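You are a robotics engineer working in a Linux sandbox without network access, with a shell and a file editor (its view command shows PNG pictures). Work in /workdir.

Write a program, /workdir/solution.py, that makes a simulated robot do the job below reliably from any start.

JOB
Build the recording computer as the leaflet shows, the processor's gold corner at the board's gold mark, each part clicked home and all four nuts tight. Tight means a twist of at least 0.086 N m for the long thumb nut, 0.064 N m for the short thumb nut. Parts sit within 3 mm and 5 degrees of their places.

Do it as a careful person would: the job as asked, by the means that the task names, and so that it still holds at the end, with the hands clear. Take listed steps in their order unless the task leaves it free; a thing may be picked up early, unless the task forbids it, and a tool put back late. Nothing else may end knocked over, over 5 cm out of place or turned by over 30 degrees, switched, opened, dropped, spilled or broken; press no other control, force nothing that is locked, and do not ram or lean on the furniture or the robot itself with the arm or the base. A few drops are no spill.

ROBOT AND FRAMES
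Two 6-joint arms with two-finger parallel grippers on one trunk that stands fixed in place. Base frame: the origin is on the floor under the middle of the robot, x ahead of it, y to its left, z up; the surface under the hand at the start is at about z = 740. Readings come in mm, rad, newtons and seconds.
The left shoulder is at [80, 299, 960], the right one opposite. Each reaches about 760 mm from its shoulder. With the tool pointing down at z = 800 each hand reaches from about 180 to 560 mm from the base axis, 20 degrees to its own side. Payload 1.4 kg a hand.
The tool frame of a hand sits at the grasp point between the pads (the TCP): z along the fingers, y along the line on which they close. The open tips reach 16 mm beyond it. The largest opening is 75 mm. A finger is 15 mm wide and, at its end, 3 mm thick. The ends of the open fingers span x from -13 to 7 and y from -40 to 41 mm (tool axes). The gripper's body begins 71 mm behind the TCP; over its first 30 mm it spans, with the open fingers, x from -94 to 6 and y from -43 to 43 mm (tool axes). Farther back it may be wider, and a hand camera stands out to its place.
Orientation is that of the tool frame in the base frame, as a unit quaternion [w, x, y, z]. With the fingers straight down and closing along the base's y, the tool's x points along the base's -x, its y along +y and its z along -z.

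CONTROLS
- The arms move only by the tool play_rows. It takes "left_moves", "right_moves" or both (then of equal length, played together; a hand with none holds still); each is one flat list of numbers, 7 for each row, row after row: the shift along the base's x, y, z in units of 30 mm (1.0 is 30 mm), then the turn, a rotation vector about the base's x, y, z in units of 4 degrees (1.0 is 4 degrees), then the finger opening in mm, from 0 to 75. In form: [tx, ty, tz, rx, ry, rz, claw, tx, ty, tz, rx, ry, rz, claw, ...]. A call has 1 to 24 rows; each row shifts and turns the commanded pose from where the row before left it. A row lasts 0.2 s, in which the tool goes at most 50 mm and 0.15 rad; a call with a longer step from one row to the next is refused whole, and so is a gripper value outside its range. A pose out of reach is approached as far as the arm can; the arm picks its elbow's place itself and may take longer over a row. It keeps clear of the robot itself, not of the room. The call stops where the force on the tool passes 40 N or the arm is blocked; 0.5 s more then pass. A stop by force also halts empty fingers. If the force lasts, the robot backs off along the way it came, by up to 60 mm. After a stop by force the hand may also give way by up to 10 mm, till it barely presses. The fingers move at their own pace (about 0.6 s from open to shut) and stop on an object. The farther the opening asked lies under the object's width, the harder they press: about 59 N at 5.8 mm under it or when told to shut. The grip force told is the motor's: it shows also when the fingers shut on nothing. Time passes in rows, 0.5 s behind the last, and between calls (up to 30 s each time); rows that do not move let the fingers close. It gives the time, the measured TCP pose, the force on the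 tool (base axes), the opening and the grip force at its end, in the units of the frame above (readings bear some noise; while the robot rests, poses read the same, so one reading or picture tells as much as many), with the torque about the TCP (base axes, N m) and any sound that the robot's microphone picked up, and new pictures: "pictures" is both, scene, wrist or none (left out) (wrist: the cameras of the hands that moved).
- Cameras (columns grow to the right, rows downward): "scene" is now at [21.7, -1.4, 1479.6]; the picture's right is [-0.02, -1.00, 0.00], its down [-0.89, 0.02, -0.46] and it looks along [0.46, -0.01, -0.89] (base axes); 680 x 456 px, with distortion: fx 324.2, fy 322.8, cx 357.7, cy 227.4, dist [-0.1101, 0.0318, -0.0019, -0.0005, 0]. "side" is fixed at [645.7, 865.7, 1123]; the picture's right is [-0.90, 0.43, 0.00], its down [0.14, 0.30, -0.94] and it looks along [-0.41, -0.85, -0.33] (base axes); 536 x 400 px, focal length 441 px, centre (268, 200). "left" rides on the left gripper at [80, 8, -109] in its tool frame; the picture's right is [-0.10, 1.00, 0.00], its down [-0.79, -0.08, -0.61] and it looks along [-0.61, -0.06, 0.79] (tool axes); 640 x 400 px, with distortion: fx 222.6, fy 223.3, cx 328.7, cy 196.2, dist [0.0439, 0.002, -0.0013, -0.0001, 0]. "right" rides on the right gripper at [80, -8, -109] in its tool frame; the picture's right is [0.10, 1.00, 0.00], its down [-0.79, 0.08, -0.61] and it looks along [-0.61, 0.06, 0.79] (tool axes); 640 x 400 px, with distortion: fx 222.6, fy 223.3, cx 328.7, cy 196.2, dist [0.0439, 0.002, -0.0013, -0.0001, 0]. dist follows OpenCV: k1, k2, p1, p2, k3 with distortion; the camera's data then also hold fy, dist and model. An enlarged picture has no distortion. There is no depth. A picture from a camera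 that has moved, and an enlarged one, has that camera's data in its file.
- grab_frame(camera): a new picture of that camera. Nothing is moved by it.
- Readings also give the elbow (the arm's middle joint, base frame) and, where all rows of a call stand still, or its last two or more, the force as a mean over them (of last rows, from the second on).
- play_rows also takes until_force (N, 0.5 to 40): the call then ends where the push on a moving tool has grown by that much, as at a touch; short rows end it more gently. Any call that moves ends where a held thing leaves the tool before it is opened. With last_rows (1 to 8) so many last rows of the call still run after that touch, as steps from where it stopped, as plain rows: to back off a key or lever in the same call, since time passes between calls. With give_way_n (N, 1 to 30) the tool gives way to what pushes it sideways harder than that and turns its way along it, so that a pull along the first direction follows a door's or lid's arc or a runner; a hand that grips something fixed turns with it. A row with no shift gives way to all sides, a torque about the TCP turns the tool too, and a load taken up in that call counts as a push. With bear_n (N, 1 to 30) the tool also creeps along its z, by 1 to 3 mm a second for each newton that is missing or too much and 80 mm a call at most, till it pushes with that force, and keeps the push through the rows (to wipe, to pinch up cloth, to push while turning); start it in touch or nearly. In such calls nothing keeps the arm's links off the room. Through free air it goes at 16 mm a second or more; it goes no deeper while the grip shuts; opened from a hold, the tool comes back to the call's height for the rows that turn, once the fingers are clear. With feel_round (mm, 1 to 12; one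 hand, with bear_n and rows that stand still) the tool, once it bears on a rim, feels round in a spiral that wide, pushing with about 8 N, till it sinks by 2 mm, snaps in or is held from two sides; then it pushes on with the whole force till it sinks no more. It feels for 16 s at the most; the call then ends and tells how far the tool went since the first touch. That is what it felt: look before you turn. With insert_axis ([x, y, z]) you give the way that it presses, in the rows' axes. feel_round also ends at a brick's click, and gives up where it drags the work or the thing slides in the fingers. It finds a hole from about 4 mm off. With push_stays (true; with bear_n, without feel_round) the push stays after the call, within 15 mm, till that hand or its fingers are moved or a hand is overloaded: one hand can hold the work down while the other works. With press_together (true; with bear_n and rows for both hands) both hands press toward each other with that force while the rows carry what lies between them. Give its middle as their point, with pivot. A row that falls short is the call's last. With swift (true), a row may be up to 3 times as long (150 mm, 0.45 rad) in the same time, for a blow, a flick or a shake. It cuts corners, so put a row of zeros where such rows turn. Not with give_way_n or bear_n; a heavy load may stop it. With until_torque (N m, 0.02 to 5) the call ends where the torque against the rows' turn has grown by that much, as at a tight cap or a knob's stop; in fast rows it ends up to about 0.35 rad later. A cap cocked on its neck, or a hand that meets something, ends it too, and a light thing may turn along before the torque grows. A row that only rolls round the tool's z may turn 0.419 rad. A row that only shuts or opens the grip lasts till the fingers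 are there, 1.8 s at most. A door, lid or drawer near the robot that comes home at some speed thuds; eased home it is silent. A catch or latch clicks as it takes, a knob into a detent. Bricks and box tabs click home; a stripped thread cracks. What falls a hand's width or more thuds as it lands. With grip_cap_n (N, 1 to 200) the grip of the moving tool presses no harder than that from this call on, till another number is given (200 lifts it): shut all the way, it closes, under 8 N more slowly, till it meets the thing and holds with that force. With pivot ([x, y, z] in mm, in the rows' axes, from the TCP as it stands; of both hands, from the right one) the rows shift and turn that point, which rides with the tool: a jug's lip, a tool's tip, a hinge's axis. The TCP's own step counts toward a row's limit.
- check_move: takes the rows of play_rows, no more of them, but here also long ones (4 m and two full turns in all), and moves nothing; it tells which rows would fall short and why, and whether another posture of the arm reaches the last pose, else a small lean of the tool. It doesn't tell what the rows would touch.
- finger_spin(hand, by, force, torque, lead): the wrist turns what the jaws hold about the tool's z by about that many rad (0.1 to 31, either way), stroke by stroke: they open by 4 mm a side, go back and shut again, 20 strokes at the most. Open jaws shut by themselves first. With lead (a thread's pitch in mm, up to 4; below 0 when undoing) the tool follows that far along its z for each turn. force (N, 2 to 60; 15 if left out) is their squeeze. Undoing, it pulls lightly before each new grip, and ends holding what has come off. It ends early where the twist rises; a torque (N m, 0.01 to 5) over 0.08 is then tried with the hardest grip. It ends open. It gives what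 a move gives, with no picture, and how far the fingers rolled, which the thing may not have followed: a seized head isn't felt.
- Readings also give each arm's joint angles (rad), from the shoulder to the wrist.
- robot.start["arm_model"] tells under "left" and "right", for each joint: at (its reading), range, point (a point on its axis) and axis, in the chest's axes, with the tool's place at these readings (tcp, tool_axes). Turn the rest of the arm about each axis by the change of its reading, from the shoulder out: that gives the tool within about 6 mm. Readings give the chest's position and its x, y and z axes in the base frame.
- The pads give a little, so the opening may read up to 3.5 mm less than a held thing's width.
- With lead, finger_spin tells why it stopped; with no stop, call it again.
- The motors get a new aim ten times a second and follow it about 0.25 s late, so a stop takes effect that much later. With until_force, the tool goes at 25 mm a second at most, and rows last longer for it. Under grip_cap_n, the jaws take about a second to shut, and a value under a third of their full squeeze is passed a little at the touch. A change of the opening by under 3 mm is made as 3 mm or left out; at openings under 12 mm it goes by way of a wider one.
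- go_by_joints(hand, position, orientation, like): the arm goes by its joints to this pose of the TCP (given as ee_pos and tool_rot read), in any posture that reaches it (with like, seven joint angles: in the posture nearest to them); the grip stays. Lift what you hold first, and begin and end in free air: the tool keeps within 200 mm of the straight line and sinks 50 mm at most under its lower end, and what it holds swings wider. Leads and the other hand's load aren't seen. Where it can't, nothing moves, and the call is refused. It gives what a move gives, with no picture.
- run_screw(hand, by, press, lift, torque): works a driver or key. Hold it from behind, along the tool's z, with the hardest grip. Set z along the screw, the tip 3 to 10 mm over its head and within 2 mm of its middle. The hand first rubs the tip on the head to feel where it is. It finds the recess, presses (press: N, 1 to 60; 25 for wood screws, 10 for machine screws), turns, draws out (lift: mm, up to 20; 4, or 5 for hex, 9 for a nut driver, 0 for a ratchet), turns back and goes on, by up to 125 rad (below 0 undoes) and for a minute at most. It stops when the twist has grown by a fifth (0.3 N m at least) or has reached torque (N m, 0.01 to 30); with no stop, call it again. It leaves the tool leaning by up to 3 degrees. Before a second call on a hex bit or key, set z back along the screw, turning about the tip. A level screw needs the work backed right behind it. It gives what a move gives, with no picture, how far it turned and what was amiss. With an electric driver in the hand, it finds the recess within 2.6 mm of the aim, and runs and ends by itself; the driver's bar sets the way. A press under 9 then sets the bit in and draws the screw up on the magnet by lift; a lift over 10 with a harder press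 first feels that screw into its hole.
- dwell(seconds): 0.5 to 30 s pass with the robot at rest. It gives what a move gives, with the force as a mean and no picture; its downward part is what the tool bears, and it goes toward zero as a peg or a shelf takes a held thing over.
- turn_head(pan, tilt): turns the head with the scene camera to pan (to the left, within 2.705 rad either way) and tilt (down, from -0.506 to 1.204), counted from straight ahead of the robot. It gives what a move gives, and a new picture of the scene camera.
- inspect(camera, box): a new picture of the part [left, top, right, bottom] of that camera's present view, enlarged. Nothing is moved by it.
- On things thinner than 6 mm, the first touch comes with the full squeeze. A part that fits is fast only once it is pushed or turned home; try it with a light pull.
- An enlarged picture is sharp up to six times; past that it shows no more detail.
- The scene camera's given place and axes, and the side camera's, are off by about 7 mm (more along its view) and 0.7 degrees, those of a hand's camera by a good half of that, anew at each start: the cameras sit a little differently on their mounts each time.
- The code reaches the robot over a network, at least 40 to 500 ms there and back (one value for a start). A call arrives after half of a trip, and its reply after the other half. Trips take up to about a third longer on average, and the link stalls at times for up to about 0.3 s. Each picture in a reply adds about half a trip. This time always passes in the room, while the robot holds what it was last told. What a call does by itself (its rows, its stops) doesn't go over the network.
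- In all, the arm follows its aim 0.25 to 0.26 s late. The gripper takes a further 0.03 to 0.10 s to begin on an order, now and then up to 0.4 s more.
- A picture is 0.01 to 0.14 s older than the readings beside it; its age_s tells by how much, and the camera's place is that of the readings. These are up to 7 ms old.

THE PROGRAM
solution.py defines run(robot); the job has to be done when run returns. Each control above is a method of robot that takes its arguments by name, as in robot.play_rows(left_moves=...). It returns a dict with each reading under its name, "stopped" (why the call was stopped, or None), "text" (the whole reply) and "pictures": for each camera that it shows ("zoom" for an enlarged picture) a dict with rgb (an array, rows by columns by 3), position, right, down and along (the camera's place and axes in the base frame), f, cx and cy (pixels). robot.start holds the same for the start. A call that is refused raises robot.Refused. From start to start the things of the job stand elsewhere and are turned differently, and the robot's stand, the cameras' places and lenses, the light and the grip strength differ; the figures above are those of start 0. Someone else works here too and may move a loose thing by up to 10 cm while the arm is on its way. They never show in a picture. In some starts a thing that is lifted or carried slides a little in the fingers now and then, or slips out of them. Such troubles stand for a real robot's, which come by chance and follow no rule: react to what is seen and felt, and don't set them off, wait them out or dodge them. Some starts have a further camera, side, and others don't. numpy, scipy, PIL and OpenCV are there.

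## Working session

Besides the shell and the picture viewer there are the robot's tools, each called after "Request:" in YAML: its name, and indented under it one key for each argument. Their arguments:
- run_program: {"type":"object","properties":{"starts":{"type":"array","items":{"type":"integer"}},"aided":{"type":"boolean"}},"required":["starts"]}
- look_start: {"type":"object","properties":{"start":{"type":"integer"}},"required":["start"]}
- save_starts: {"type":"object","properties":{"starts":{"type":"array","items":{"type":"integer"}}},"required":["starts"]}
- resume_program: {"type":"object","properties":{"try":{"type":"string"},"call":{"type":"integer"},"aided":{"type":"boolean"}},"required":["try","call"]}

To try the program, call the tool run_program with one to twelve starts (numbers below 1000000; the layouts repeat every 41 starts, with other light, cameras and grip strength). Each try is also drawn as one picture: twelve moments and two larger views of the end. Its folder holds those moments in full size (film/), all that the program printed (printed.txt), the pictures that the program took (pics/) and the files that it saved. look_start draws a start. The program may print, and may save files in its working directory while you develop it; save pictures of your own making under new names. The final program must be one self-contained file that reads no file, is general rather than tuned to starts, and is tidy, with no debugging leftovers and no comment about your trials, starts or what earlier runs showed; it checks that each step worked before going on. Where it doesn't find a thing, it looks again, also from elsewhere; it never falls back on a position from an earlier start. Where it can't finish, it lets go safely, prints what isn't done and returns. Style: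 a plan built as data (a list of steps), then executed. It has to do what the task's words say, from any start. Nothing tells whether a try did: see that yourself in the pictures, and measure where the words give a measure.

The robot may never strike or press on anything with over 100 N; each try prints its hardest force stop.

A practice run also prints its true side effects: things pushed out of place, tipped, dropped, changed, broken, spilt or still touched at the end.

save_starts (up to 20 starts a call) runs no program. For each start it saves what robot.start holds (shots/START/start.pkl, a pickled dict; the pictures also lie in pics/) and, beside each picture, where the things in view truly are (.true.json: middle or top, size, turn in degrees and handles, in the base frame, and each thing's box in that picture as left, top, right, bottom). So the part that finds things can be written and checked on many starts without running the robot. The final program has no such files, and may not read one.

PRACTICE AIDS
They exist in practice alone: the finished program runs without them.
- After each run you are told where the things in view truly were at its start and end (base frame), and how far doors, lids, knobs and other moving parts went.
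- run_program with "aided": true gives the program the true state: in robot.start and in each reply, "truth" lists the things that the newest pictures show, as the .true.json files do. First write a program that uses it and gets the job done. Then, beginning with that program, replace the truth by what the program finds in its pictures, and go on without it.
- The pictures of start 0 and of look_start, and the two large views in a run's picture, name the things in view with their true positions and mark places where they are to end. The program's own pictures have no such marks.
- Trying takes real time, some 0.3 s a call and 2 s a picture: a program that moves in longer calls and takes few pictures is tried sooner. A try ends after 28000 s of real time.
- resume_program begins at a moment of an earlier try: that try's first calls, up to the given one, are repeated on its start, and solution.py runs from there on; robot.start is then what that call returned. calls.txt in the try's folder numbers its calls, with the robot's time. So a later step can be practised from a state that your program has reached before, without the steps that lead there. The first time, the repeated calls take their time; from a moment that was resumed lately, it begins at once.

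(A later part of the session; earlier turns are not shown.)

Request:
run_program:
  starts: [0,1,2,3,4,5,6,8]
  aided: true

```text
start 0: the program ran to its end; ended at 2291 s after 1291 calls; force stops 0; side effects: none; picture: runs/030_start0/film.png
truly, at the start (base frame, mm): open computer frame middle [380.0, 40.0, 791.0], turned -89.0 degrees; processor middle [437.0, -381.0, 769.0], turned -66.0 degrees; heat sink middle [447.0, -242.0, 760.0], turned 163.0 degrees; long thumb nut middle [221.0, -200.0, 773.0], turned 39.0 degrees; long thumb nut middle [250.0, -271.0, 773.0], turned 56.0 degrees; cooling fan middle [556.0, -251.0, 750.0], turned -92.0 degrees; memory stick middle [521.0, 365.0, 766.0], turned -94.0 degrees; memory stick middle [518.0, 331.0, 766.0], turned -94.0 degrees; memory stick middle [515.0, 299.0, 766.0], turned -94.0 degrees; memory stick middle [513.0, 267.0, 766.0], turned -94.0 degrees; chip cooler middle [613.0, -114.0, 750.0], turned -8.0 degrees; graphics card middle [330.0, 373.0, 780.0], turned -85.0 degrees; sound card middle [270.0, 387.0, 779.0], turned -85.0 degrees; short thumb nut middle [343.0, -302.0, 748.0], turned -158.0 degrees; short thumb nut middle [322.0, -401.0, 748.0], turned -3.0 degrees; drive middle [458.0, -428.0, 795.0], turned -66.0 degrees
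truly, at the end (base frame, mm): open computer frame middle [380.0, 40.0, 791.0], turned -89.0 degrees; processor middle [429.0, 58.0, 774.0], turned -89.0 degrees; heat sink middle [429.0, 60.0, 797.0], turned -90.0 degrees; long thumb nut middle [429.0, 111.0, 806.0], turned 11.0 degrees; long thumb nut middle [430.0, 7.0, 807.0], turned -166.0 degrees; cooling fan middle [429.0, 60.0, 823.0], turned 0.0 degrees; memory stick middle [423.0, -45.0, 786.0], turned -90.0 degrees; memory stick middle [420.0, 163.0, 786.0], turned -90.0 degrees; memory stick middle [423.0, -23.0, 786.0], turned -89.0 degrees; memory stick middle [420.0, 141.0, 786.0], turned -90.0 degrees; chip cooler middle [299.0, -25.0, 777.0], turned 90.0 degrees; graphics card middle [316.0, 121.0, 801.0], turned -90.0 degrees; sound card middle [272.0, 139.0, 801.0], turned -91.0 degrees; short thumb nut middle [320.0, 199.0, 841.0], turned -112.0 degrees; short thumb nut middle [275.0, 198.0, 841.0], turned 158.0 degrees; drive middle [412.0, -115.0, 803.0], turned 90.0 degrees
The computer is built.

start 1: the program ran to its end; ended at 3096 s after 1516 calls; force stops 1, the hardest at 51 N; side effects: none; picture: runs/030_start1/film.png
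truly, at the start (base frame, mm): open computer frame middle [467.0, 14.0, 791.0], turned -97.0 degrees; processor middle [467.0, -239.0, 769.0], turned -69.0 degrees; heat sink middle [659.0, -497.0, 760.0], turned -25.0 degrees; long thumb nut middle [285.0, -72.0, 763.0], turned -83.0 degrees; long thumb nut middle [281.0, -157.0, 763.0], turned 118.0 degrees; cooling fan middle [509.0, -460.0, 750.0], turned 74.0 degrees; memory stick middle [523.0, 360.0, 766.0], turned -89.0 degrees; memory stick middle [524.0, 325.0, 766.0], turned -89.0 degrees; memory stick middle [525.0, 293.0, 766.0], turned -89.0 degrees; memory stick middle [526.0, 261.0, 766.0], turned -89.0 degrees; chip cooler middle [686.0, -351.0, 750.0], turned -64.0 degrees; graphics card middle [467.0, 481.0, 752.0], turned 142.0 degrees; sound card middle [314.0, 349.0, 779.0], turned -95.0 degrees; short thumb nut middle [267.0, -359.0, 758.0], turned -137.0 degrees; short thumb nut middle [339.0, -245.0, 748.0], turned 57.0 degrees; drive middle [485.0, -288.0, 795.0], turned -69.0 degrees
truly, at the end (base frame, mm): open computer frame middle [467.0, 14.0, 791.0], turned -97.0 degrees; processor middle [519.0, 25.0, 774.0], turned -97.0 degrees; heat sink middle [519.0, 27.0, 797.0], turned 84.0 degrees; long thumb nut middle [526.0, 78.0, 806.0], turned -25.0 degrees; long thumb nut middle [512.0, -26.0, 807.0], turned -65.0 degrees; cooling fan middle [519.0, 27.0, 823.0], turned 174.0 degrees; memory stick middle [497.0, -76.0, 788.0], turned -98.0 degrees; memory stick middle [524.0, 130.0, 786.0], turned -98.0 degrees; memory stick middle [500.0, -54.0, 786.0], turned -97.0 degrees; memory stick middle [521.0, 108.0, 786.0], turned -97.0 degrees; chip cooler middle [377.0, -38.0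, 777.0], turned -96.0 degrees; graphics card middle [415.0, 103.0, 801.0], turned -98.0 degrees; sound card middle [374.0, 128.0, 801.0], turned -98.0 degrees; short thumb nut middle [385.0, 185.0, 841.0], turned -134.0 degrees; short thumb nut middle [430.0, 180.0, 841.0], turned 22.0 degrees; drive middle [476.0, -143.0, 803.0], turned 82.0 degrees
The computer is built.

start 2: the program ran to its end; ended at 185 s after 122 calls; force stops 0; side effects: none; picture: runs/030_start2/film.png
truly, at the start (base frame, mm): open computer frame middle [306.0, 127.0, 791.0], turned -94.0 degrees; processor middle [389.0, -265.0, 769.0], turned -73.0 degrees; heat sink middle [529.0, -122.0, 760.0], turned 79.0 degrees; long thumb nut middle [268.0, -108.0, 763.0], turned -11.0 degrees; long thumb nut middle [218.0, -164.0, 773.0], turned -112.0 degrees; cooling fan middle [418.0, -122.0, 750.0], turned -96.0 degrees; memory stick middle [500.0, 457.0, 766.0], turned -74.0 degrees; memory stick middle [509.0, 424.0, 766.0], turned -74.0 degrees; memory stick middle [518.0, 393.0, 766.0], turned -74.0 degrees; memory stick middle [527.0, 362.0, 766.0], turned -74.0 degrees; chip cooler middle [353.0, -112.0, 750.0], turned 0.0 degrees; graphics card middle [288.0, 440.0, 780.0], turned -83.0 degrees; sound card middle [214.0, 537.0, 757.0], turned -93.0 degrees; short thumb nut middle [212.0, -261.0, 759.0], turned -144.0 degrees; short thumb nut middle [286.0, -208.0, 748.0], turned -92.0 degrees; drive middle [405.0, -315.0, 795.0], turned -73.0 degrees
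truly, at the end (base frame, mm): open computer frame middle [306.0, 127.0, 791.0], turned -94.0 degrees; processor middle [389.0, -265.0, 769.0], turned -73.0 degrees; heat sink middle [529.0, -122.0, 760.0], turned 79.0 degrees; long thumb nut middle [268.0, -108.0, 763.0], turned -11.0 degrees; long thumb nut middle [218.0, -164.0, 773.0], turned -112.0 degrees; cooling fan middle [418.0, -122.0, 750.0], turned -96.0 degrees; memory stick middle [500.0, 457.0, 766.0], turned -74.0 degrees; memory stick middle [509.0, 424.0, 766.0], turned -74.0 degrees; memory stick middle [518.0, 393.0, 766.0], turned -74.0 degrees; memory stick middle [527.0, 362.0, 766.0], turned -74.0 degrees; chip cooler middle [353.0, -112.0, 750.0], turned 0.0 degrees; graphics card middle [288.0, 440.0, 780.0], turned -83.0 degrees; sound card middle [214.0, 537.0, 757.0], turned -93.0 degrees; short thumb nut middle [212.0, -261.0, 759.0], turned -144.0 degrees; short thumb nut middle [286.0, -208.0, 748.0], turned -92.0 degrees; drive middle [405.0, -315.0, 795.0], turned -73.0 degrees
Given up: the right arm did not get there: None. Not done: seat the processor, seat the heat sink, screw on long nut 1, screw on long nut 2, click in the fan, click in memory stick 1, click in memory stick 2, click in memory stick 3, click in memory stick 4, click in the chip cooler, click in the graphics card, click in the sound card, screw on short nut 1, screw on short nut 2, click in drive 1, click in drive 2.

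start 3: the program ran to its end; ended at 1576 s after 974 calls; force stops 1, the hardest at 45 N; side effects: none; picture: runs/030_start3/film.png
truly, at the start (base frame, mm): open computer frame middle [357.0, 131.0, 791.0], turned -4.0 degrees; processor middle [480.0, -239.0, 769.0], turned -120.0 degrees; heat sink middle [489.0, -79.0, 760.0], turned -2.0 degrees; long thumb nut middle [265.0, -106.0, 763.0], turned 59.0 degrees; long thumb nut middle [271.0, -197.0, 773.0], turned 44.0 degrees; cooling fan middle [341.0, -429.0, 750.0], turned -6.0 degrees; memory stick middle [436.0, 428.0, 766.0], turned -72.0 degrees; memory stick middle [447.0, 396.0, 766.0], turned -72.0 degrees; memory stick middle [457.0, 365.0, 766.0], turned -72.0 degrees; memory stick middle [467.0, 335.0, 766.0], turned -72.0 degrees; chip cooler middle [520.0, -419.0, 750.0], turned 36.0 degrees; graphics card middle [271.0, 416.0, 780.0], turned -77.0 degrees; sound card middle [210.0, 422.0, 779.0], turned -77.0 degrees; short thumb nut middle [276.0, -246.0, 758.0], turned -58.0 degrees; drive middle [453.0, -284.0, 795.0], turned -120.0 degrees; drive middle [435.0, -315.0, 795.0], turned -120.0 degrees
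truly, at the end (base frame, mm): open computer frame middle [356.0, 131.0, 791.0], turned -4.0 degrees; processor middle [342.0, 182.0, 774.0], turned -4.0 degrees; heat sink middle [341.0, 182.0, 797.0], turned -4.0 degrees; long thumb nut middle [290.0, 186.0, 806.0], turned -172.0 degrees; long thumb nut middle [394.0, 179.0, 807.0], turned 128.0 degrees; cooling fan middle [340.0, 182.0, 823.0], turned -94.0 degrees; memory stick middle [445.0, 167.0, 786.0], turned 176.0 degrees; memory stick middle [238.0, 181.0, 786.0], turned 176.0 degrees; memory stick middle [423.0, 168.0, 786.0], turned -4.0 degrees; memory stick middle [259.0, 180.0, 786.0], turned -4.0 degrees; chip cooler middle [415.0, 45.0, 777.0], turned 86.0 degrees; graphics card middle [272.0, 73.0, 802.0], turned -4.0 degrees; sound card middle [210.0, 422.0, 779.0], turned -77.0 degrees; short thumb nut middle [276.0, -246.0, 758.0], turned -58.0 degrees; short thumb nut middle [180.0, -372.0, 748.0], turned -42.0 degrees; drive middle [453.0, -284.0, 795.0], turned -120.0 degrees
Given up: the sound card cannot be brought to its place as it lies. Not done: click in the sound card, screw on short nut 1, screw on short nut 2, click in drive 1, click in drive 2.

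start 4: the program ran to its end; ended at 2840 s after 1477 calls; force stops 1, the hardest at 46 N; side effects: none; picture: runs/030_start4/film.png
truly, at the start (base frame, mm): open computer frame middle [393.0, 65.0, 791.0], turned -180.0 degrees; processor middle [468.0, -269.0, 769.0], turned -96.0 degrees; heat sink middle [371.0, -173.0, 760.0], turned -7.0 degrees; long thumb nut middle [213.0, -201.0, 773.0], turned 167.0 degrees; long thumb nut middle [232.0, -239.0, 773.0], turned -86.0 degrees; cooling fan middle [541.0, -472.0, 750.0], turned -67.0 degrees; memory stick middle [542.0, 401.0, 766.0], turned -90.0 degrees; memory stick middle [542.0, 367.0, 766.0], turned -90.0 degrees; memory stick middle [542.0, 335.0, 766.0], turned -90.0 degrees; memory stick middle [542.0, 303.0, 766.0], turned -90.0 degrees; chip cooler middle [328.0, -313.0, 750.0], turned -54.0 degrees; graphics card middle [435.0, 531.0, 752.0], turned -40.0 degrees; sound card middle [294.0, 343.0, 779.0], turned -72.0 degrees; short thumb nut middle [371.0, -248.0, 748.0], turned 74.0 degrees; short thumb nut middle [338.0, -377.0, 748.0], turned -142.0 degrees; drive middle [463.0, -321.0, 795.0], turned -96.0 degrees
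truly, at the end (base frame, mm): open computer frame middle [393.0, 65.0, 791.0], turned -180.0 degrees; processor middle [411.0, 15.0, 774.0], turned -180.0 degrees; heat sink middle [412.0, 16.0, 797.0], turned 0.0 degrees; long thumb nut middle [463.0, 16.0, 806.0], turned -63.0 degrees; long thumb nut middle [359.0, 15.0, 807.0], turned -174.0 degrees; cooling fan middle [413.0, 16.0, 823.0], turned -90.0 degrees; memory stick middle [307.0, 23.0, 786.0], turned 180.0 degrees; memory stick middle [515.0, 24.0, 786.0], turned -180.0 degrees; memory stick middle [329.0, 24.0, 786.0], turned 180.0 degrees; memory stick middle [493.0, 24.0, 786.0], turned -180.0 degrees; chip cooler middle [328.0, 147.0, 777.0], turned 0.0 degrees; graphics card middle [473.0, 129.0, 800.0], turned 180.0 degrees; sound card middle [492.0, 172.0, 801.0], turned 179.0 degrees; short thumb nut middle [552.0, 124.0, 841.0], turned 103.0 degrees; short thumb nut middle [551.0, 169.0, 841.0], turned 127.0 degrees; drive middle [266.0, 35.0, 803.0], turned 0.0 degrees
Given up: there is no clear way for the right arm. Not done: click in drive 2.

start 5: the program ran to its end; ended at 1878 s after 989 calls; force stops 0; side effects: none; picture: runs/030_start5/film.png
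truly, at the start (base frame, mm): open computer frame middle [412.0, 149.0, 791.0], turned 13.0 degrees; processor middle [561.0, -211.0, 769.0], turned -107.0 degrees; heat sink middle [362.0, -260.0, 760.0], turned 161.0 degrees; long thumb nut middle [231.0, -101.0, 773.0], turned 41.0 degrees; long thumb nut middle [239.0, -160.0, 773.0], turned -96.0 degrees; cooling fan middle [462.0, -392.0, 750.0], turned 128.0 degrees; memory stick middle [475.0, 449.0, 766.0], turned -88.0 degrees; memory stick middle [476.0, 414.0, 766.0], turned -88.0 degrees; memory stick middle [477.0, 382.0, 766.0], turned -88.0 degrees; memory stick middle [479.0, 350.0, 766.0], turned -88.0 degrees; chip cooler middle [438.0, -62.0, 750.0], turned 30.0 degrees; graphics card middle [479.0, 533.0, 752.0], turned -172.0 degrees; sound card middle [249.0, 543.0, 757.0], turned -83.0 degrees; short thumb nut middle [213.0, -261.0, 758.0], turned 75.0 degrees; short thumb nut middle [278.0, -373.0, 748.0], turned 90.0 degrees; drive middle [546.0, -261.0, 795.0], turned -107.0 degrees
truly, at the end (base frame, mm): open computer frame middle [412.0, 149.0, 791.0], turned 13.0 degrees; processor middle [384.0, 194.0, 774.0], turned 13.0 degrees; heat sink middle [384.0, 193.0, 797.0], turned -167.0 degrees; long thumb nut middle [332.0, 182.0, 806.0], turned -112.0 degrees; long thumb nut middle [434.0, 205.0, 807.0], turned 178.0 degrees; cooling fan middle [383.0, 193.0, 823.0], turned -167.0 degrees; memory stick middle [486.0, 209.0, 786.0], turned -167.0 degrees; memory stick middle [284.0, 163.0, 786.0], turned -167.0 degrees; memory stick middle [465.0, 204.0, 786.0], turned -167.0 degrees; memory stick middle [305.0, 168.0, 786.0], turned -167.0 degrees; chip cooler middle [493.0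, 83.0, 777.0], turned 103.0 degrees; graphics card middle [348.0, 70.0, 801.0], turned 13.0 degrees; sound card middle [310.0, 615.0, 748.0], turned -78.0 degrees; short thumb nut middle [213.0, -261.0, 758.0], turned 75.0 degrees; short thumb nut middle [278.0, -373.0, 748.0], turned 90.0 degrees; drive middle [546.0, -261.0, 795.0], turned -107.0 degrees
Given up: the sound card was not caught. Not done: click in the sound card, screw on short nut 1, screw on short nut 2, click in drive 1, click in drive 2.

start 6: the program ran to its end; ended at 762 s after 396 calls; force stops 0; side effects: none; picture: runs/030_start6/film.png
truly, at the start (base frame, mm): open computer frame middle [390.0, 150.0, 791.0], turned 174.0 degrees; processor middle [467.0, -180.0, 769.0], turned -86.0 degrees; heat sink middle [351.0, -107.0, 760.0], turned 87.0 degrees; long thumb nut middle [234.0, -76.0, 763.0], turned 155.0 degrees; long thumb nut middle [287.0, -208.0, 748.0], turned -89.0 degrees; cooling fan middle [318.0, -325.0, 750.0], turned -92.0 degrees; memory stick middle [485.0, 435.0, 766.0], turned -91.0 degrees; memory stick middle [485.0, 401.0, 766.0], turned -91.0 degrees; memory stick middle [484.0, 369.0, 766.0], turned -91.0 degrees; memory stick middle [484.0, 337.0, 766.0], turned -91.0 degrees; chip cooler middle [582.0, -189.0, 750.0], turned -106.0 degrees; graphics card middle [561.0, 519.0, 752.0], turned 174.0 degrees; sound card middle [256.0, 481.0, 779.0], turned -83.0 degrees; short thumb nut middle [369.0, -227.0, 748.0], turned 140.0 degrees; short thumb nut middle [384.0, -290.0, 748.0], turned 64.0 degrees; drive middle [470.0, -232.0, 795.0], turned -86.0 degrees
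truly, at the end (base frame, mm): open computer frame middle [390.0, 150.0, 791.0], turned 174.0 degrees; processor middle [402.0, 99.0, 774.0], turned 174.0 degrees; heat sink middle [404.0, 99.0, 798.0], turned 174.0 degrees; long thumb nut middle [455.0, 93.0, 806.0], turned 114.0 degrees; long thumb nut middle [364.0, 111.0, 808.0], turned -72.0 degrees; cooling fan middle [318.0, -325.0, 750.0], turned -92.0 degrees; memory stick middle [485.0, 435.0, 766.0], turned -91.0 degrees; memory stick middle [485.0, 401.0, 766.0], turned -91.0 degrees; memory stick middle [484.0, 369.0, 766.0], turned -91.0 degrees; memory stick middle [484.0, 337.0, 766.0], turned -91.0 degrees; chip cooler middle [582.0, -189.0, 750.0], turned -106.0 degrees; graphics card middle [561.0, 519.0, 752.0], turned 174.0 degrees; sound card middle [256.0, 481.0, 779.0], turned -83.0 degrees; short thumb nut middle [369.0, -227.0, 748.0], turned 140.0 degrees; short thumb nut middle [384.0, -290.0, 748.0], turned 64.0 degrees; drive middle [470.0, -232.0, 795.0], turned -86.0 degrees
Given up: the right arm did not get there: None. Not done: screw on long nut 2, click in the fan, click in memory stick 1, click in memory stick 2, click in memory stick 3, click in memory stick 4, click in the chip cooler, click in the graphics card, click in the sound card, screw on short nut 1, screw on short nut 2, click in drive 1, click in drive 2.

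start 8: the program ran to its end; ended at 966 s after 580 calls; force stops 0; side effects: none; picture: runs/030_start8/film.png
truly, at the start (base frame, mm): open computer frame middle [442.0, -45.0, 791.0], turned -87.0 degrees; processor middle [606.0, -332.0, 769.0], turned -100.0 degrees; heat sink middle [464.0, -424.0, 760.0], turned 71.0 degrees; long thumb nut middle [404.0, -274.0, 763.0], turned 30.0 degrees; long thumb nut middle [299.0, -288.0, 773.0], turned -81.0 degrees; cooling fan middle [323.0, -526.0, 750.0], turned -27.0 degrees; memory stick middle [584.0, 302.0, 766.0], turned -83.0 degrees; memory stick middle [588.0, 268.0, 766.0], turned -83.0 degrees; memory stick middle [592.0, 236.0, 766.0], turned -83.0 degrees; memory stick middle [595.0, 204.0, 766.0], turned -83.0 degrees; chip cooler middle [487.0, -282.0, 750.0], turned -169.0 degrees; graphics card middle [361.0, 271.0, 780.0], turned -88.0 degrees; sound card middle [302.0, 288.0, 779.0], turned -88.0 degrees; short thumb nut middle [305.0, -379.0, 758.0], turned -85.0 degrees; short thumb nut middle [363.0, -442.0, 748.0], turned 164.0 degrees; drive middle [597.0, -383.0, 795.0], turned -100.0 degrees
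truly, at the end (base frame, mm): open computer frame middle [442.0, -45.0, 791.0], turned -87.0 degrees; processor middle [491.0, -25.0, 774.0], turned -87.0 degrees; heat sink middle [490.0, -24.0, 797.0], turned -87.0 degrees; long thumb nut middle [488.0, 28.0, 806.0], turned 134.0 degrees; long thumb nut middle [494.0, -76.0, 807.0], turned -154.0 degrees; cooling fan middle [323.0, -526.0, 750.0], turned -27.0 degrees; memory stick middle [584.0, 302.0, 766.0], turned -83.0 degrees; memory stick middle [588.0, 268.0, 766.0], turned -83.0 degrees; memory stick middle [592.0, 236.0, 766.0], turned -83.0 degrees; memory stick middle [595.0, 204.0, 766.0], turned -83.0 degrees; chip cooler middle [487.0, -282.0, 750.0], turned -169.0 degrees; graphics card middle [361.0, 271.0, 780.0], turned -88.0 degrees; sound card middle [302.0, 288.0, 779.0], turned -88.0 degrees; short thumb nut middle [305.0, -379.0, 758.0], turned -85.0 degrees; short thumb nut middle [363.0, -442.0, 748.0], turned 164.0 degrees; drive middle [597.0, -383.0, 795.0], turned -100.0 degrees
Given up: the right arm did not get there: None. Not done: screw on long nut 2, click in the fan, click in memory stick 1, click in memory stick 2, click in memory stick 3, click in memory stick 4, click in the chip cooler, click in the graphics card, click in the sound card, screw on short nut 1, screw on short nut 2, click in drive 1, click in drive 2.
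```

```bash
cd /workdir && for s in 0 1 2 3 4 5 6 8; do echo "--- $s"; grep -E "TROUBLE|=====" runs/030_start$s/log.txt | cut -c1-150 | awk '/=====/{l=$0;next}{if(l)print l; l=""; print}'; tail -1 runs/030_start$s/log.txt | cut -c1-120; done
```

```text
--- 0
===== click in drive 1 @1164/2086 cpu190
TROUBLE Trouble there is no clear way for the right arm @1178/2110 cpu197
TROUBLE Trouble there is no clear way for the right arm @1179/2110 cpu200
TROUBLE Trouble there is no clear way for the right arm @1180/2110 cpu204
 travel right 24 [ 200. -560. 1000.] tilt 0 @1290/2283 cpu225
--- 1
===== seat the heat sink @95/153 cpu34
TROUBLE Trouble the heat sink needs another grasp @99/163 cpu37
===== click in memory stick 4 @693/1356 cpu136
TROUBLE Trouble the memory stick does not go home @784/1510 cpu146
TROUBLE Trouble the memory stick does not go home @844/1642 cpu153
===== screw on short nut 1 @1040/2038 cpu197
TROUBLE Trouble the nut does not get tight @1274/2603 cpu210
 travel right 26 [ 200. -560. 1000.] tilt 0 @1514/3085 cpu236
--- 2
===== seat the processor @55/76 cpu27
TROUBLE Astray the processor is not as it was seen @58/82 cpu41
TROUBLE Astray the processor is not as it was seen @90/128 cpu66
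TROUBLE Trouble the right arm did not get there: None @119/177 cpu86
TROUBLE Trouble the right arm did not get there: None @120/178 cpu86
 travel right 30 [ 200. -560. 1000.] tilt 0 @120/178 cpu86
--- 3
===== seat the processor @59/81 cpu30
TROUBLE Trouble the right arm did not get there: stopped in row 3 (right hand): the held thing left the tool; the commanded pose is now the measured o
===== screw on long nut 2 @351/591 cpu75
TROUBLE Trouble the long nut needs another grasp @355/601 cpu78
===== click in memory stick 1 @533/911 cpu105
TROUBLE Trouble the memory stick does not go home @643/1072 cpu127
TROUBLE Trouble there is no clear way for the left arm @644/1072 cpu142
===== click in memory stick 2 @671/1114 cpu151
TROUBLE Trouble the memory stick does not go home @752/1255 cpu170
===== click in the sound card @956/1538 cpu209
TROUBLE Trouble the sound card cannot be brought to its place as it lies @961/1550 cpu215
TROUBLE Trouble the sound card cannot be brought to its place as it lies @965/1557 cpu221
TROUBLE Trouble the sound card cannot be brought to its place as it lies @969/1564 cpu226
TROUBLE Trouble the sound card cannot be brought to its place as it lies @973/1570 cpu231
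 travel left 23 [ 200.  560. 1000.] tilt 0 @973/1570 cpu231
--- 4
===== click in memory stick 2 @622/1106 cpu113
TROUBLE Trouble there is no clear way for the left arm @635/1128 cpu137
TROUBLE Trouble there is no clear way for the left arm @636/1128 cpu158
TROUBLE Trouble there is no clear way for the left arm @637/1128 cpu179
===== click in the graphics card @861/1561 cpu228
TROUBLE Trouble there is no clear way for the right arm @880/1625 cpu274
===== click in the sound card @939/1739 cpu289
TROUBLE Trouble the left arm did not get there: stopped in row 5 (left hand): the force on the tool passed its limit at 46 N (the readings are from af
===== screw on short nut 1 @1054/1919 cpu302
TROUBLE Trouble the left arm did not get there: None @1166/2178 cpu310
TROUBLE Trouble the left arm did not get there: None @1168/2180 cpu310
TROUBLE Trouble the left arm did not get there: None @1174/2185 cpu311
===== screw on short nut 2 @1203/2228 cpu313
TROUBLE Trouble the left arm did not get there: None @1285/2377 cpu328
===== click in drive 2 @1418/2683 cpu338
TROUBLE Trouble there is no clear way for the right arm @1434/2702 cpu352
TROUBLE Trouble there is no clear way for the right arm @1435/2702 cpu364
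TROUBLE Trouble there is no clear way for the right arm @1436/2702 cpu377
TROUBLE Trouble there is no clear way for the right arm @1468/2807 cpu401
 travel right 22 [ 200. -560. 1000.] tilt 0 @1476/2834 cpu402
--- 5
===== click in the fan @446/898 cpu78
TROUBLE Trouble there is no clear way for the right arm @460/924 cpu86
TROUBLE Trouble there is no clear way for the right arm @461/924 cpu94
===== click in the graphics card @812/1557 cpu171
TROUBLE Trouble the left arm did not get there: None @826/1591 cpu176
TROUBLE Trouble the left arm did not get there: None @837/1616 cpu179
===== click in the sound card @862/1667 cpu183
TROUBLE Astray the sound card is not as it was seen @868/1688 cpu191
TROUBLE Astray the sound card was not caught @908/1757 cpu215
TROUBLE Astray the sound card was not caught @948/1817 cpu238
TROUBLE Astray the sound card was not caught @988/1874 cpu259
 travel left 15 [ 200.  560. 1000.] tilt 0 @988/1874 cpu260
--- 6
===== screw on long nut 2 @319/600 cpu71
TROUBLE Astray the long nut is not as it was seen @323/616 cpu90
TROUBLE Trouble the right arm did not get there: None @391/749 cpu129
TROUBLE Trouble the right arm did not get there: None @394/759 cpu130
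TROUBLE Trouble the right arm did not get there: None @396/762 cpu130
TROUBLE Trouble the right arm did not get there: None @396/762 cpu130
--- 8
===== screw on long nut 2 @298/470 cpu55
TROUBLE Trouble the nut does not get tight @447/748 cpu75
TROUBLE Trouble the right arm did not get there: None @474/790 cpu79
TROUBLE Trouble the nut does not get tight @546/906 cpu88
TROUBLE Trouble the right arm did not get there: None @578/958 cpu92
 travel right 31 [ 200. -560. 1000.] tilt 0 @578/958 cpu93
```

View /workdir/runs/030_start0/film.png

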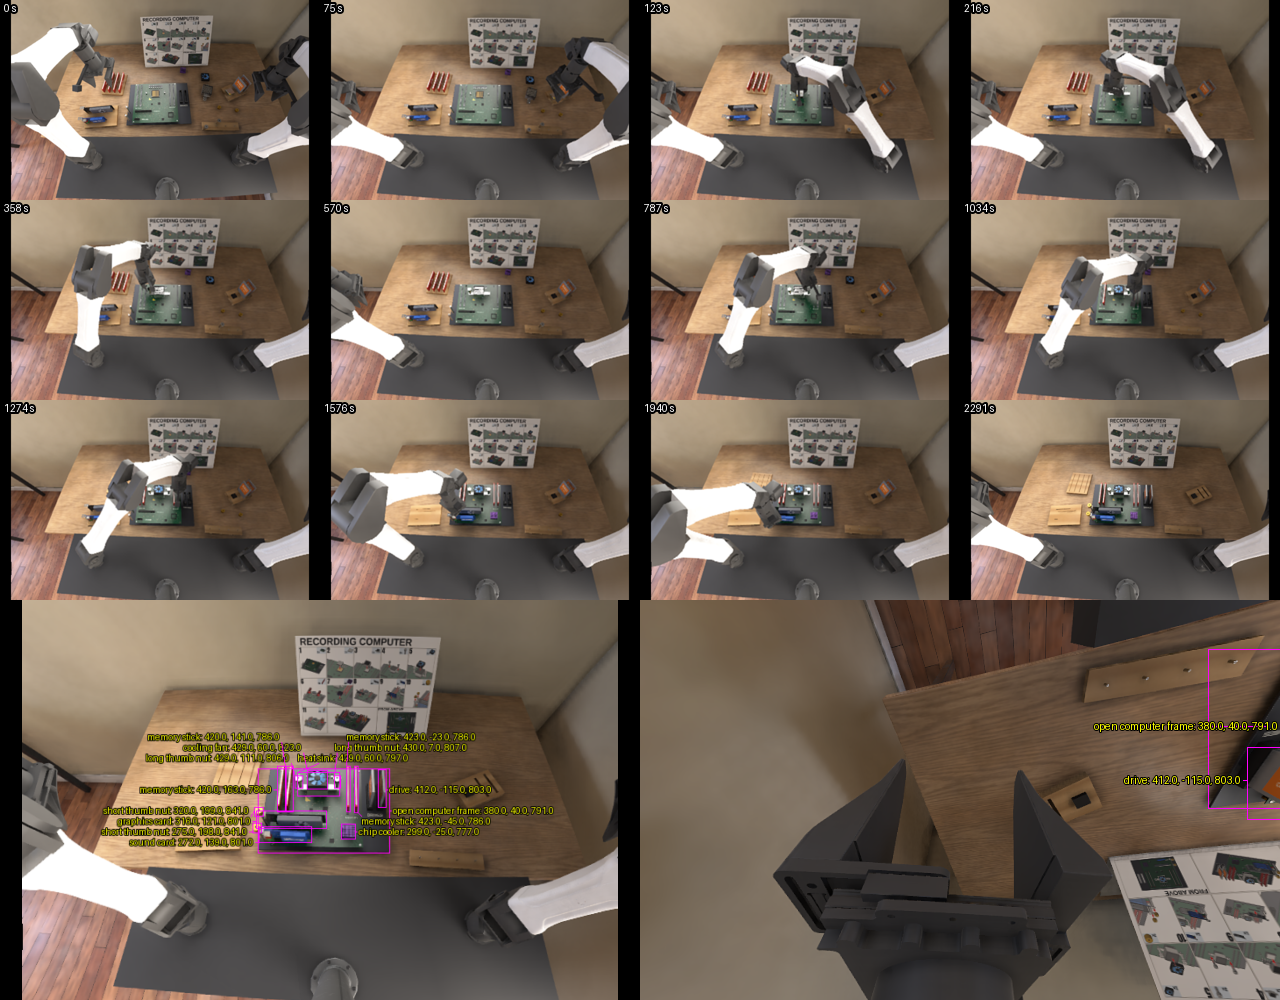

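```bash
cd /workdir
cat > dev/lg.sh <<'EOF'
#!/bin/bash
# lg.sh RUN START FROM TO [exclude regex]
awk -v a=$3 -v b=$4 '{ if (match($0,/@[0-9]+\//)) {n=substr($0,RSTART+1,RLENGTH-2)+0}; if (n>=a && n<=b) print }' /workdir/runs/$1_start$2/log.txt | grep -vE "${5:-XXX}" | sed -e 's/ cpu[0-9]*$//' -e 's/the commanded pose is now the measured one//' -e 's/  */ /g' | cut -c1-${W:-170}
EOF
chmod +x dev/lg.sh; dev/lg.sh 030 2 0 200; echo; dev/lg.sh 030 8 298 480 "look|views|frame"
```

```text
survey [('pin board', (0.27))] missing [] @29/10
 travel left 14 [330. 330. 950.] tilt 0 @29/10
 look left 44.3 40 275 True [-0.4 -2.2 0.3|8.4 0.7 5.0]
 travel left 9 [420. 400. 930.] tilt 17 @35/41
 look left 5.8 18 153 True [-0.1 -0.3 0.2|0.7 1.5 -0.1]
 travel left 12 [360. 200. 930.] tilt 0 @37/46
 look left 3.7 11 249 True [0.3 0.2 -0.5|-1.2 1.4 -0.6]
 travel left 8 [330. 330. 950.] tilt 0 @39/50
 look left 1.8 5 264 True [-0.1 0.1 0.5|-0.3 0.9 0.4]
 travel left 14 [ 200. 560. 1000.] tilt 0 @41/53
 travel right 15 [ 330. -330. 950.] tilt 0 @42/57
 look right 44.9 40 150 True [1.6 -3.6 -1.0|7.6 3.1 4.7]
 travel right 9 [ 420. -400. 930.] tilt 17 @48/64
 look right 5.9 18 126 True [0.0 -0.0 -0.2|-0.9 -2.6 0.5]
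 travel right 12 [ 360. -200. 930.] tilt 0 @50/68
 look right 3.6 11 138 True [-0.4 0.2 0.4|-2.1 -0.0 -0.8]
 travel right 8 [ 330. -330. 950.] tilt 0 @52/72
 look right 1.8 5 143 True [0.1 0.1 -0.5|-0.2 -1.1 -0.0]
===== seat the processor @55/76
route 1.0 ['r15', 'r15'] @55/76
 travel right 15 [ 394.7 -266.4 815.2] tilt 15 @55/76
 look right 3.4 10 57 True [0.0 -0.1 0.4|-0.2 0.7 -0.2]
 sight processor [((0.0), 0.0)] 26 [0.0 -0.1 0.0|0.0 0.0 0.0]
 seek processor
TROUBLE Astray the processor is not as it was seen @58/82
 travel right 25 [ 200. -560. 1000.] tilt 0 @58/82
survey [('card rack', (0.37)), ('pin board', (0.27))] missing [] @85/101
route inf @85/101
 travel right 25 [ 406.9 -224.3 868.1] tilt 0 @85/101
 look right 2.8 8 142 True [0.5 0.1 -0.1|-0.7 0.8 0.3]
 look right 0.4 5 142 True [0.0 0.0 -0.1|-0.0 -0.0 -0.1]
 sight processor [((0.0), 0.0)] 0.0 [0.2 0.1 0.0|-0.0 0.0 -0.0]
 seek processor
TROUBLE Astray the processor is not as it was seen @90/128
 travel right 25 [ 200. -560. 1000.] tilt 0 @90/128
survey [('stand', (0.46)), ('card rack', (0.36)), ('pin board', (0.26))] missing ['processor'] @117/144
 travel right 32 [ 200. -286.7 915. ] tilt 0 @117/144
TROUBLE Trouble the right arm did not get there: None @119/177
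 travel right 2 [ 200. -286.7 915. ] tilt 0 @119/177
TROUBLE Trouble the right arm did not get there: None @120/178
 travel right 30 [ 200. -560. 1000.] tilt 0 @120/178

===== screw on long nut 2 @298/470
route 0.0 ['r0', 'r0'] @298/470
 travel left 38 [ 200. 560. 1000.] tilt 0 @298/470
 travel right 23 [ 305.1 -298.3 821. ] tilt 0 @300/481
 sight long nut [((0.79), (0.8)), ((0.83), (0.83))] 10 [0.0 -0.2 -7.1|-3.6 4.1 9.9]
 sight long nut [((0.4), (0.43)), ((0.79), (0.8))] 10 [0.0 0.2 -0.5|0.1 -0.2 -0.3]
 grip right 17.7 20 F [-0.4 -0.1 -0.7] [-0.1 0.0 -0.4|0.3 -1.0 -0.5] @311/495
 hold 0.83 0.86 [-0.3 0.0 0.0|0.2 0.3 0.1] [-0.3 0.4 0.0|0.2 0.3 0.8]
 travel right 31 [495.6 -84.2 878. ] tilt 0 @314/497
 hold 0.72 0.77 [-0.1 0.0 0.0|0.3 0.2 0.1] [-0.1 0.2 0.0|0.8 0.1 -0.4]
 miss 11.96 [-0.4 0.4 -0.0|-0.0 -3.2 28.7]
 hold 0.72 0.81 [-0.1 0.0 0.0|0.3 0.2 0.1] [-0.2 0.1 0.0|0.9 0.2 -0.7] SLIP
 miss 0.85 [-0.0 0.0 -0.4|-0.4 -0.7 0.4]
 lower False h -1.1 F [-4.9 -1.5 -0.1] [-0.1 0.1 -0.1|-0.1 0.5 -1.1] @334/522
 measure 0.83 [0.1 0.2 0.1|-0.1 0.1 -0.2]
strokes right 195 4.7999999999999545 @341/525
 travel right 11 [495.8 -84.7 864.1] tilt 15 @341/525
 stroke 0.00 F [5.9 3. 0.9] 18.0 [0.5 -0.1 0.3|0.5 -1.3 0.4]
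 stroke 0.08 F [-7.8 -6. 0.2] 17.8 [0.1 0.3 0.4|0.0 -1.8 -0.7]
 stroke 0.05 F [7.4 3.9 2.5] 18.8 [0.4 -0.2 0.6|0.6 -1.4 1.5]
 stroke 0.01 F [-5.1 -2.8 0. ] 18.9 [0.1 0.2 0.4|0.2 -2.7 -1.2]
 stroke 0.03 F [-5.5 -3.8 0.5] 18.0 [0.1 0.2 0.6|0.5 -2.5 -0.7]
 stroke -0.02 F [5.6 3.6 1.7] 18.6 [0.2 0.1 0.4|0.7 -1.7 1.2]
 stroke 0.05 F [-7.1 -4.5 -0.3] 18.9 [0.3 0.1 0.6|-0.4 -1.6 -0.8]
 stroke 0.15 F [-7.2 -5.5 0.2] 17.8 [-0.0 0.1 1.2|0.3 -2.0 0.7]
 stroke 0.32 F [-7.2 -5.7 -0.2] 17.8 [-0.2 0.1 1.9|-0.4 -2.0 -0.8]
 measure 0.86 [0.0 -0.1 0.0|-0.1 -0.0 1.6]
 stroke 0.23 F [ 3.2 0.3 -1.6] 17.8 [-1.1 -0.3 1.8|0.7 -5.0 1.1]
 stroke 0.02 F [-2.1 -1.3 0.2] 0.0 [1.8 -2.6 -2.5|13.9 5.8 3.3] stopped in row 13 (right hand): the held thing left the tool; 
 measure 0.87 [-0.0 -0.2 0.0|-0.2 0.0 1.6]
 stroke 0.01 F [ 0.1 0.7 -0.7] 0.0 [-3.9 -1.9 3.5|7.2 -15.4 2.7] stopped in row 22 (right hand): the held thing left the tool; 
 stroke -0.02 F [-1.1 -0.7 0.9] 0.0 [-2.8 -3.4 2.7|14.2 -7.5 2.8] stopped in row 19 (right hand): the held thing left the tool; 
 measure 0.86 [-0.0 -0.2 0.0|-0.1 0.0 1.4]
TROUBLE Trouble the nut does not get tight @447/748
strokes right 195 1.4318995042852976 @448/748
 travel right 2 [495.8 -84.7 864.1] tilt 15 @448/748
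 stroke 0.00 F [-1.6 -1.8 0.6] 0.0 [-4.0 -0.8 2.4|2.9 -17.5 3.3] stopped in row 24 (right hand): the held thing left the tool; 
 stroke -0.05 F [ 0.8 -0.9 0.6] 0.4 [-0.7 -3.8 1.0|17.9 1.2 3.0] stopped in row 16 (right hand): the held thing left the tool; 
 measure 0.86 [-0.1 -0.1 -0.0|-0.1 0.0 1.3]
TROUBLE Trouble the right arm did not get there: None @474/790
strokes right 195 1.3397951033432491 @475/790
 travel right 3 [495.8 -84.7 864.1] tilt 15 @475/790
 stroke 0.03 F [ 0.6 0.1 -0.1] 0.0 [-6.1 0.4 0.6|2.9 -21.4 -7.8] stopped in row 24 (right hand): the held thing left the tool; 
 stroke 0.17 F [-6.4 -3.9 -0.4] 18.9 [0.2 0.2 1.4|0.4 -0.4 -1.3]
 measure 0.84 [-0.0 -0.2 0.0|-0.2 -0.0 1.4]
 stroke -0.07 F [-3.5 -2.1 0.5] 0.0 [1.0 -2.4 -0.1|15.4 8.8 2.0] stopped in row 12 (right hand): the held thing left the tool; 
 stroke 0.38 F [-4. -3. 0.3] 18.4 [0.2 -0.5 1.9|0.2 -1.9 -0.2]
 measure 0.85 [-0.0 -0.2 0.0|-0.2 0.0 1.4]
 stroke 0.29 F [-3.2 -2.7 -1.2] 18.3 [0.0 -0.4 1.7|-0.2 -2.5 -0.5]
 stroke 0.37 F [-4.7 -3.3 0.2] 17.8 [0.4 -0.3 2.1|0.0 -2.7 -0.6]
 measure 0.87 [-0.0 -0.2 0.0|-0.1 0.0 1.4]
```

```bash
cd /workdir && for s in 0 1 3 4 5 6 8; do echo "--- $s"; awk '/=====/{p=($0~/long nut|short nut/); if(p)printf "\n%s %s %s: ",$4,$5,$6} p&&/strokes/{printf "<%s %s> ",$2,$3} p&&/  stroke /{printf "%s%s ",$2,($0~/left the/?"L":"")} p&&/measure/{n=split($0,a," "); printf "(z%s) ",a[n]} p&&/ lower/{printf "{h%s} ",$4}' runs/030_start$s/log.txt | cut -c1-420; echo; done; tail -1 runs/030_start0/truth.txt | tr ';' '\n' | grep -E "sink|nut"
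```

```text
--- 0

long nut 1: {h9.0} {h8.8} {h-0.6} (z0.0]) <left 195> 0.02 0.04 0.04 0.08 0.03 0.01 0.08 0.10 0.07 0.05 0.04 0.04 0.24 -0.01L (zone) (z-0.6]) 
long nut 2: {h0.2} (z0.0]) <left 195> 0.05 0.03 0.05 -0.03 0.10 0.06 0.08 0.18 0.02 0.36 (z1.1]) 
short nut 1: {h4.5} {h-0.6} (z0.4]) <left 195> 0.02 0.05 0.04 0.06 0.07 0.06 0.05 0.08 0.06 0.02 0.04 0.26 0.17 (z0.9]) 
short nut 2: {h4.5} {h2.8} {h-0.0} (z-1.3]) <left 195> 0.05 -0.03 0.03 0.08 0.04 0.06 0.06 0.05 0.08 0.02 0.08 0.00L (zone) 0.03L (zone) (z1.1]) 

--- 1

long nut 1: {h-1.0} (z-0.3]) <left 195> 0.05 0.03 0.06 0.04 0.04 0.06 0.05 0.05 0.04 0.02 0.01 0.03 -0.00 0.16 -0.03L (zone) (z-0.9]) 
long nut 2: {h-0.9} (z-0.0]) <right 135> 0.05 0.07 0.05 0.08 0.07 -0.06 0.05 0.05 0.02 0.05 0.16 0.28 (z6.8]) 0.24 -0.01L (zone) (z1.3]) 0.32 0.31 (z1.1]) 
short nut 1: {h-0.1} (z0.5]) <left 195> 0.09 0.07 0.04 0.02 0.09 0.06 0.06 0.03 0.04 0.06 0.03 0.00L (zone) 0.01L (zone) (z1.2]) 0.07 0.07 0.07 0.13 0.03 0.03 0.11 0.05 (z1.1]) 0.08 0.04 0.07 0.08 0.10 0.06 0.07 0.03L (zone) (z1.2]) <left 195> 0.02L (zone) -0.01L (zone) (z1.1]) 
short nut 2: {h-1.2} (z0.0]) <left 195> 0.07 0.06 0.07 0.06 0.03 0.05 0.04 0.04 0.06 0.03 0.06 0.28 0.25 (z0.9]) 

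--- 3

long nut 1: {h-0.8} (z-1.3]) <left 195> 0.07 0.02 0.07 0.02 0.09 0.04 -0.02 0.03 0.06 0.08 0.05 0.03 0.13 0.31 -0.01L (zone) (z0.2]) 
long nut 2: {h7.7} {h6.8} {h-0.7} (z-0.6]) <left 195> 0.03 0.08 0.06 0.03 0.03 0.01 0.08 0.06 0.38 0.29 (z0.4]) 

--- 4

long nut 1: {h8.1} {h9.0} {h5.4} {h6.9} {h-1.3} (z-0.2]) <left 195> 0.07 0.04 0.04 0.11 0.03 0.03 0.02 0.01 0.04 0.04 0.06 0.04 0.21 -0.00L (zone) (z0.1]) 
long nut 2: {h8.3} {h7.8} {h0.6} (z-0.8]) <left 195> 0.10 0.05 0.01 0.07 0.01 0.08 0.07 0.06 0.24 0.22 (z1.1]) 
short nut 1: {h-0.3} (z0.3]) <left 150> 0.07 0.04 0.12 0.02 -0.06 0.05 0.05 0.04 0.06 0.03 0.08 0.09 0.06 0.08 0.08 0.15 0.14 <left 150> <left 150> <left 150> 0.18 0.14 (z0.5]) 
short nut 2: {h4.2} {h3.7} {h-1.1} (z-0.7]) <left 180> <left 180> 0.11 0.07 0.10 0.06 0.13 0.07 0.12 0.03 0.08 0.09 0.06 0.04 0.09 0.03 0.12 0.21 -0.01L (zone) (z0.6]) 

--- 5

long nut 1: {h-1.3} (z-1.1]) <left 195> 0.05 0.05 0.04 0.05 0.01 0.07 0.03 0.08 0.07 0.03 0.01 0.04 0.24 0.09L (zone) (z-0.2]) 
long nut 2: {h7.1} {h6.8} {h7.1} {h7.0} {h7.4} {h-2.1} (z-0.7]) <left 195> 0.05 0.06 0.05 0.06 0.04 0.04 0.02 0.10 0.29 0.38 (z-0.8]) 

--- 6

long nut 1: {h-1.2} (z-0.6]) <left 195> 0.04 0.05 0.03 0.03 0.04 0.07 0.04 0.04 0.05 -0.00 0.03 0.06 0.16 -0.03L (zone) (z-0.1]) 
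long nut 2: {h2.3} (z-2.6]) <right 135> <left 195> <left 195> 

--- 8

long nut 1: {h-2.4} (z-0.9]) <left 195> 0.08 -0.01 -0.04 0.03 0.07 0.03 0.05 0.07 0.04 0.01 0.02 0.03 0.19 -0.01L (zone) (z-0.5]) 
long nut 2: {h-1.1} (z-0.2]) <right 195> 0.00 0.08 0.05 0.01 0.03 -0.02 0.05 0.15 0.32 (z1.6]) 0.23 0.02L (zone) (z1.6]) 0.01L (zone) -0.02L (zone) (z1.4]) <right 195> 0.00L (zone) -0.05L (zone) (z1.3]) <right 195> 0.03L (zone) 0.17 (z1.4]) -0.07L (zone) 0.38 (z1.4]) 0.29 0.37 (z1.4]) <right 195> 0.00L (zone) 0.15 -0.03L (zone) (z1.3]) 

 heat sink [429.0, 60.0, 797.0] y-90.0 t1
 long thumb nut [429.0, 111.0, 806.0] y11.0 t0
 long thumb nut [430.0, 7.0, 807.0] y-166.0 t0
 short thumb nut [320.0, 199.0, 841.0] y-112.0 t0
 short thumb nut [275.0, 198.0, 841.0] y158.0 t0
```

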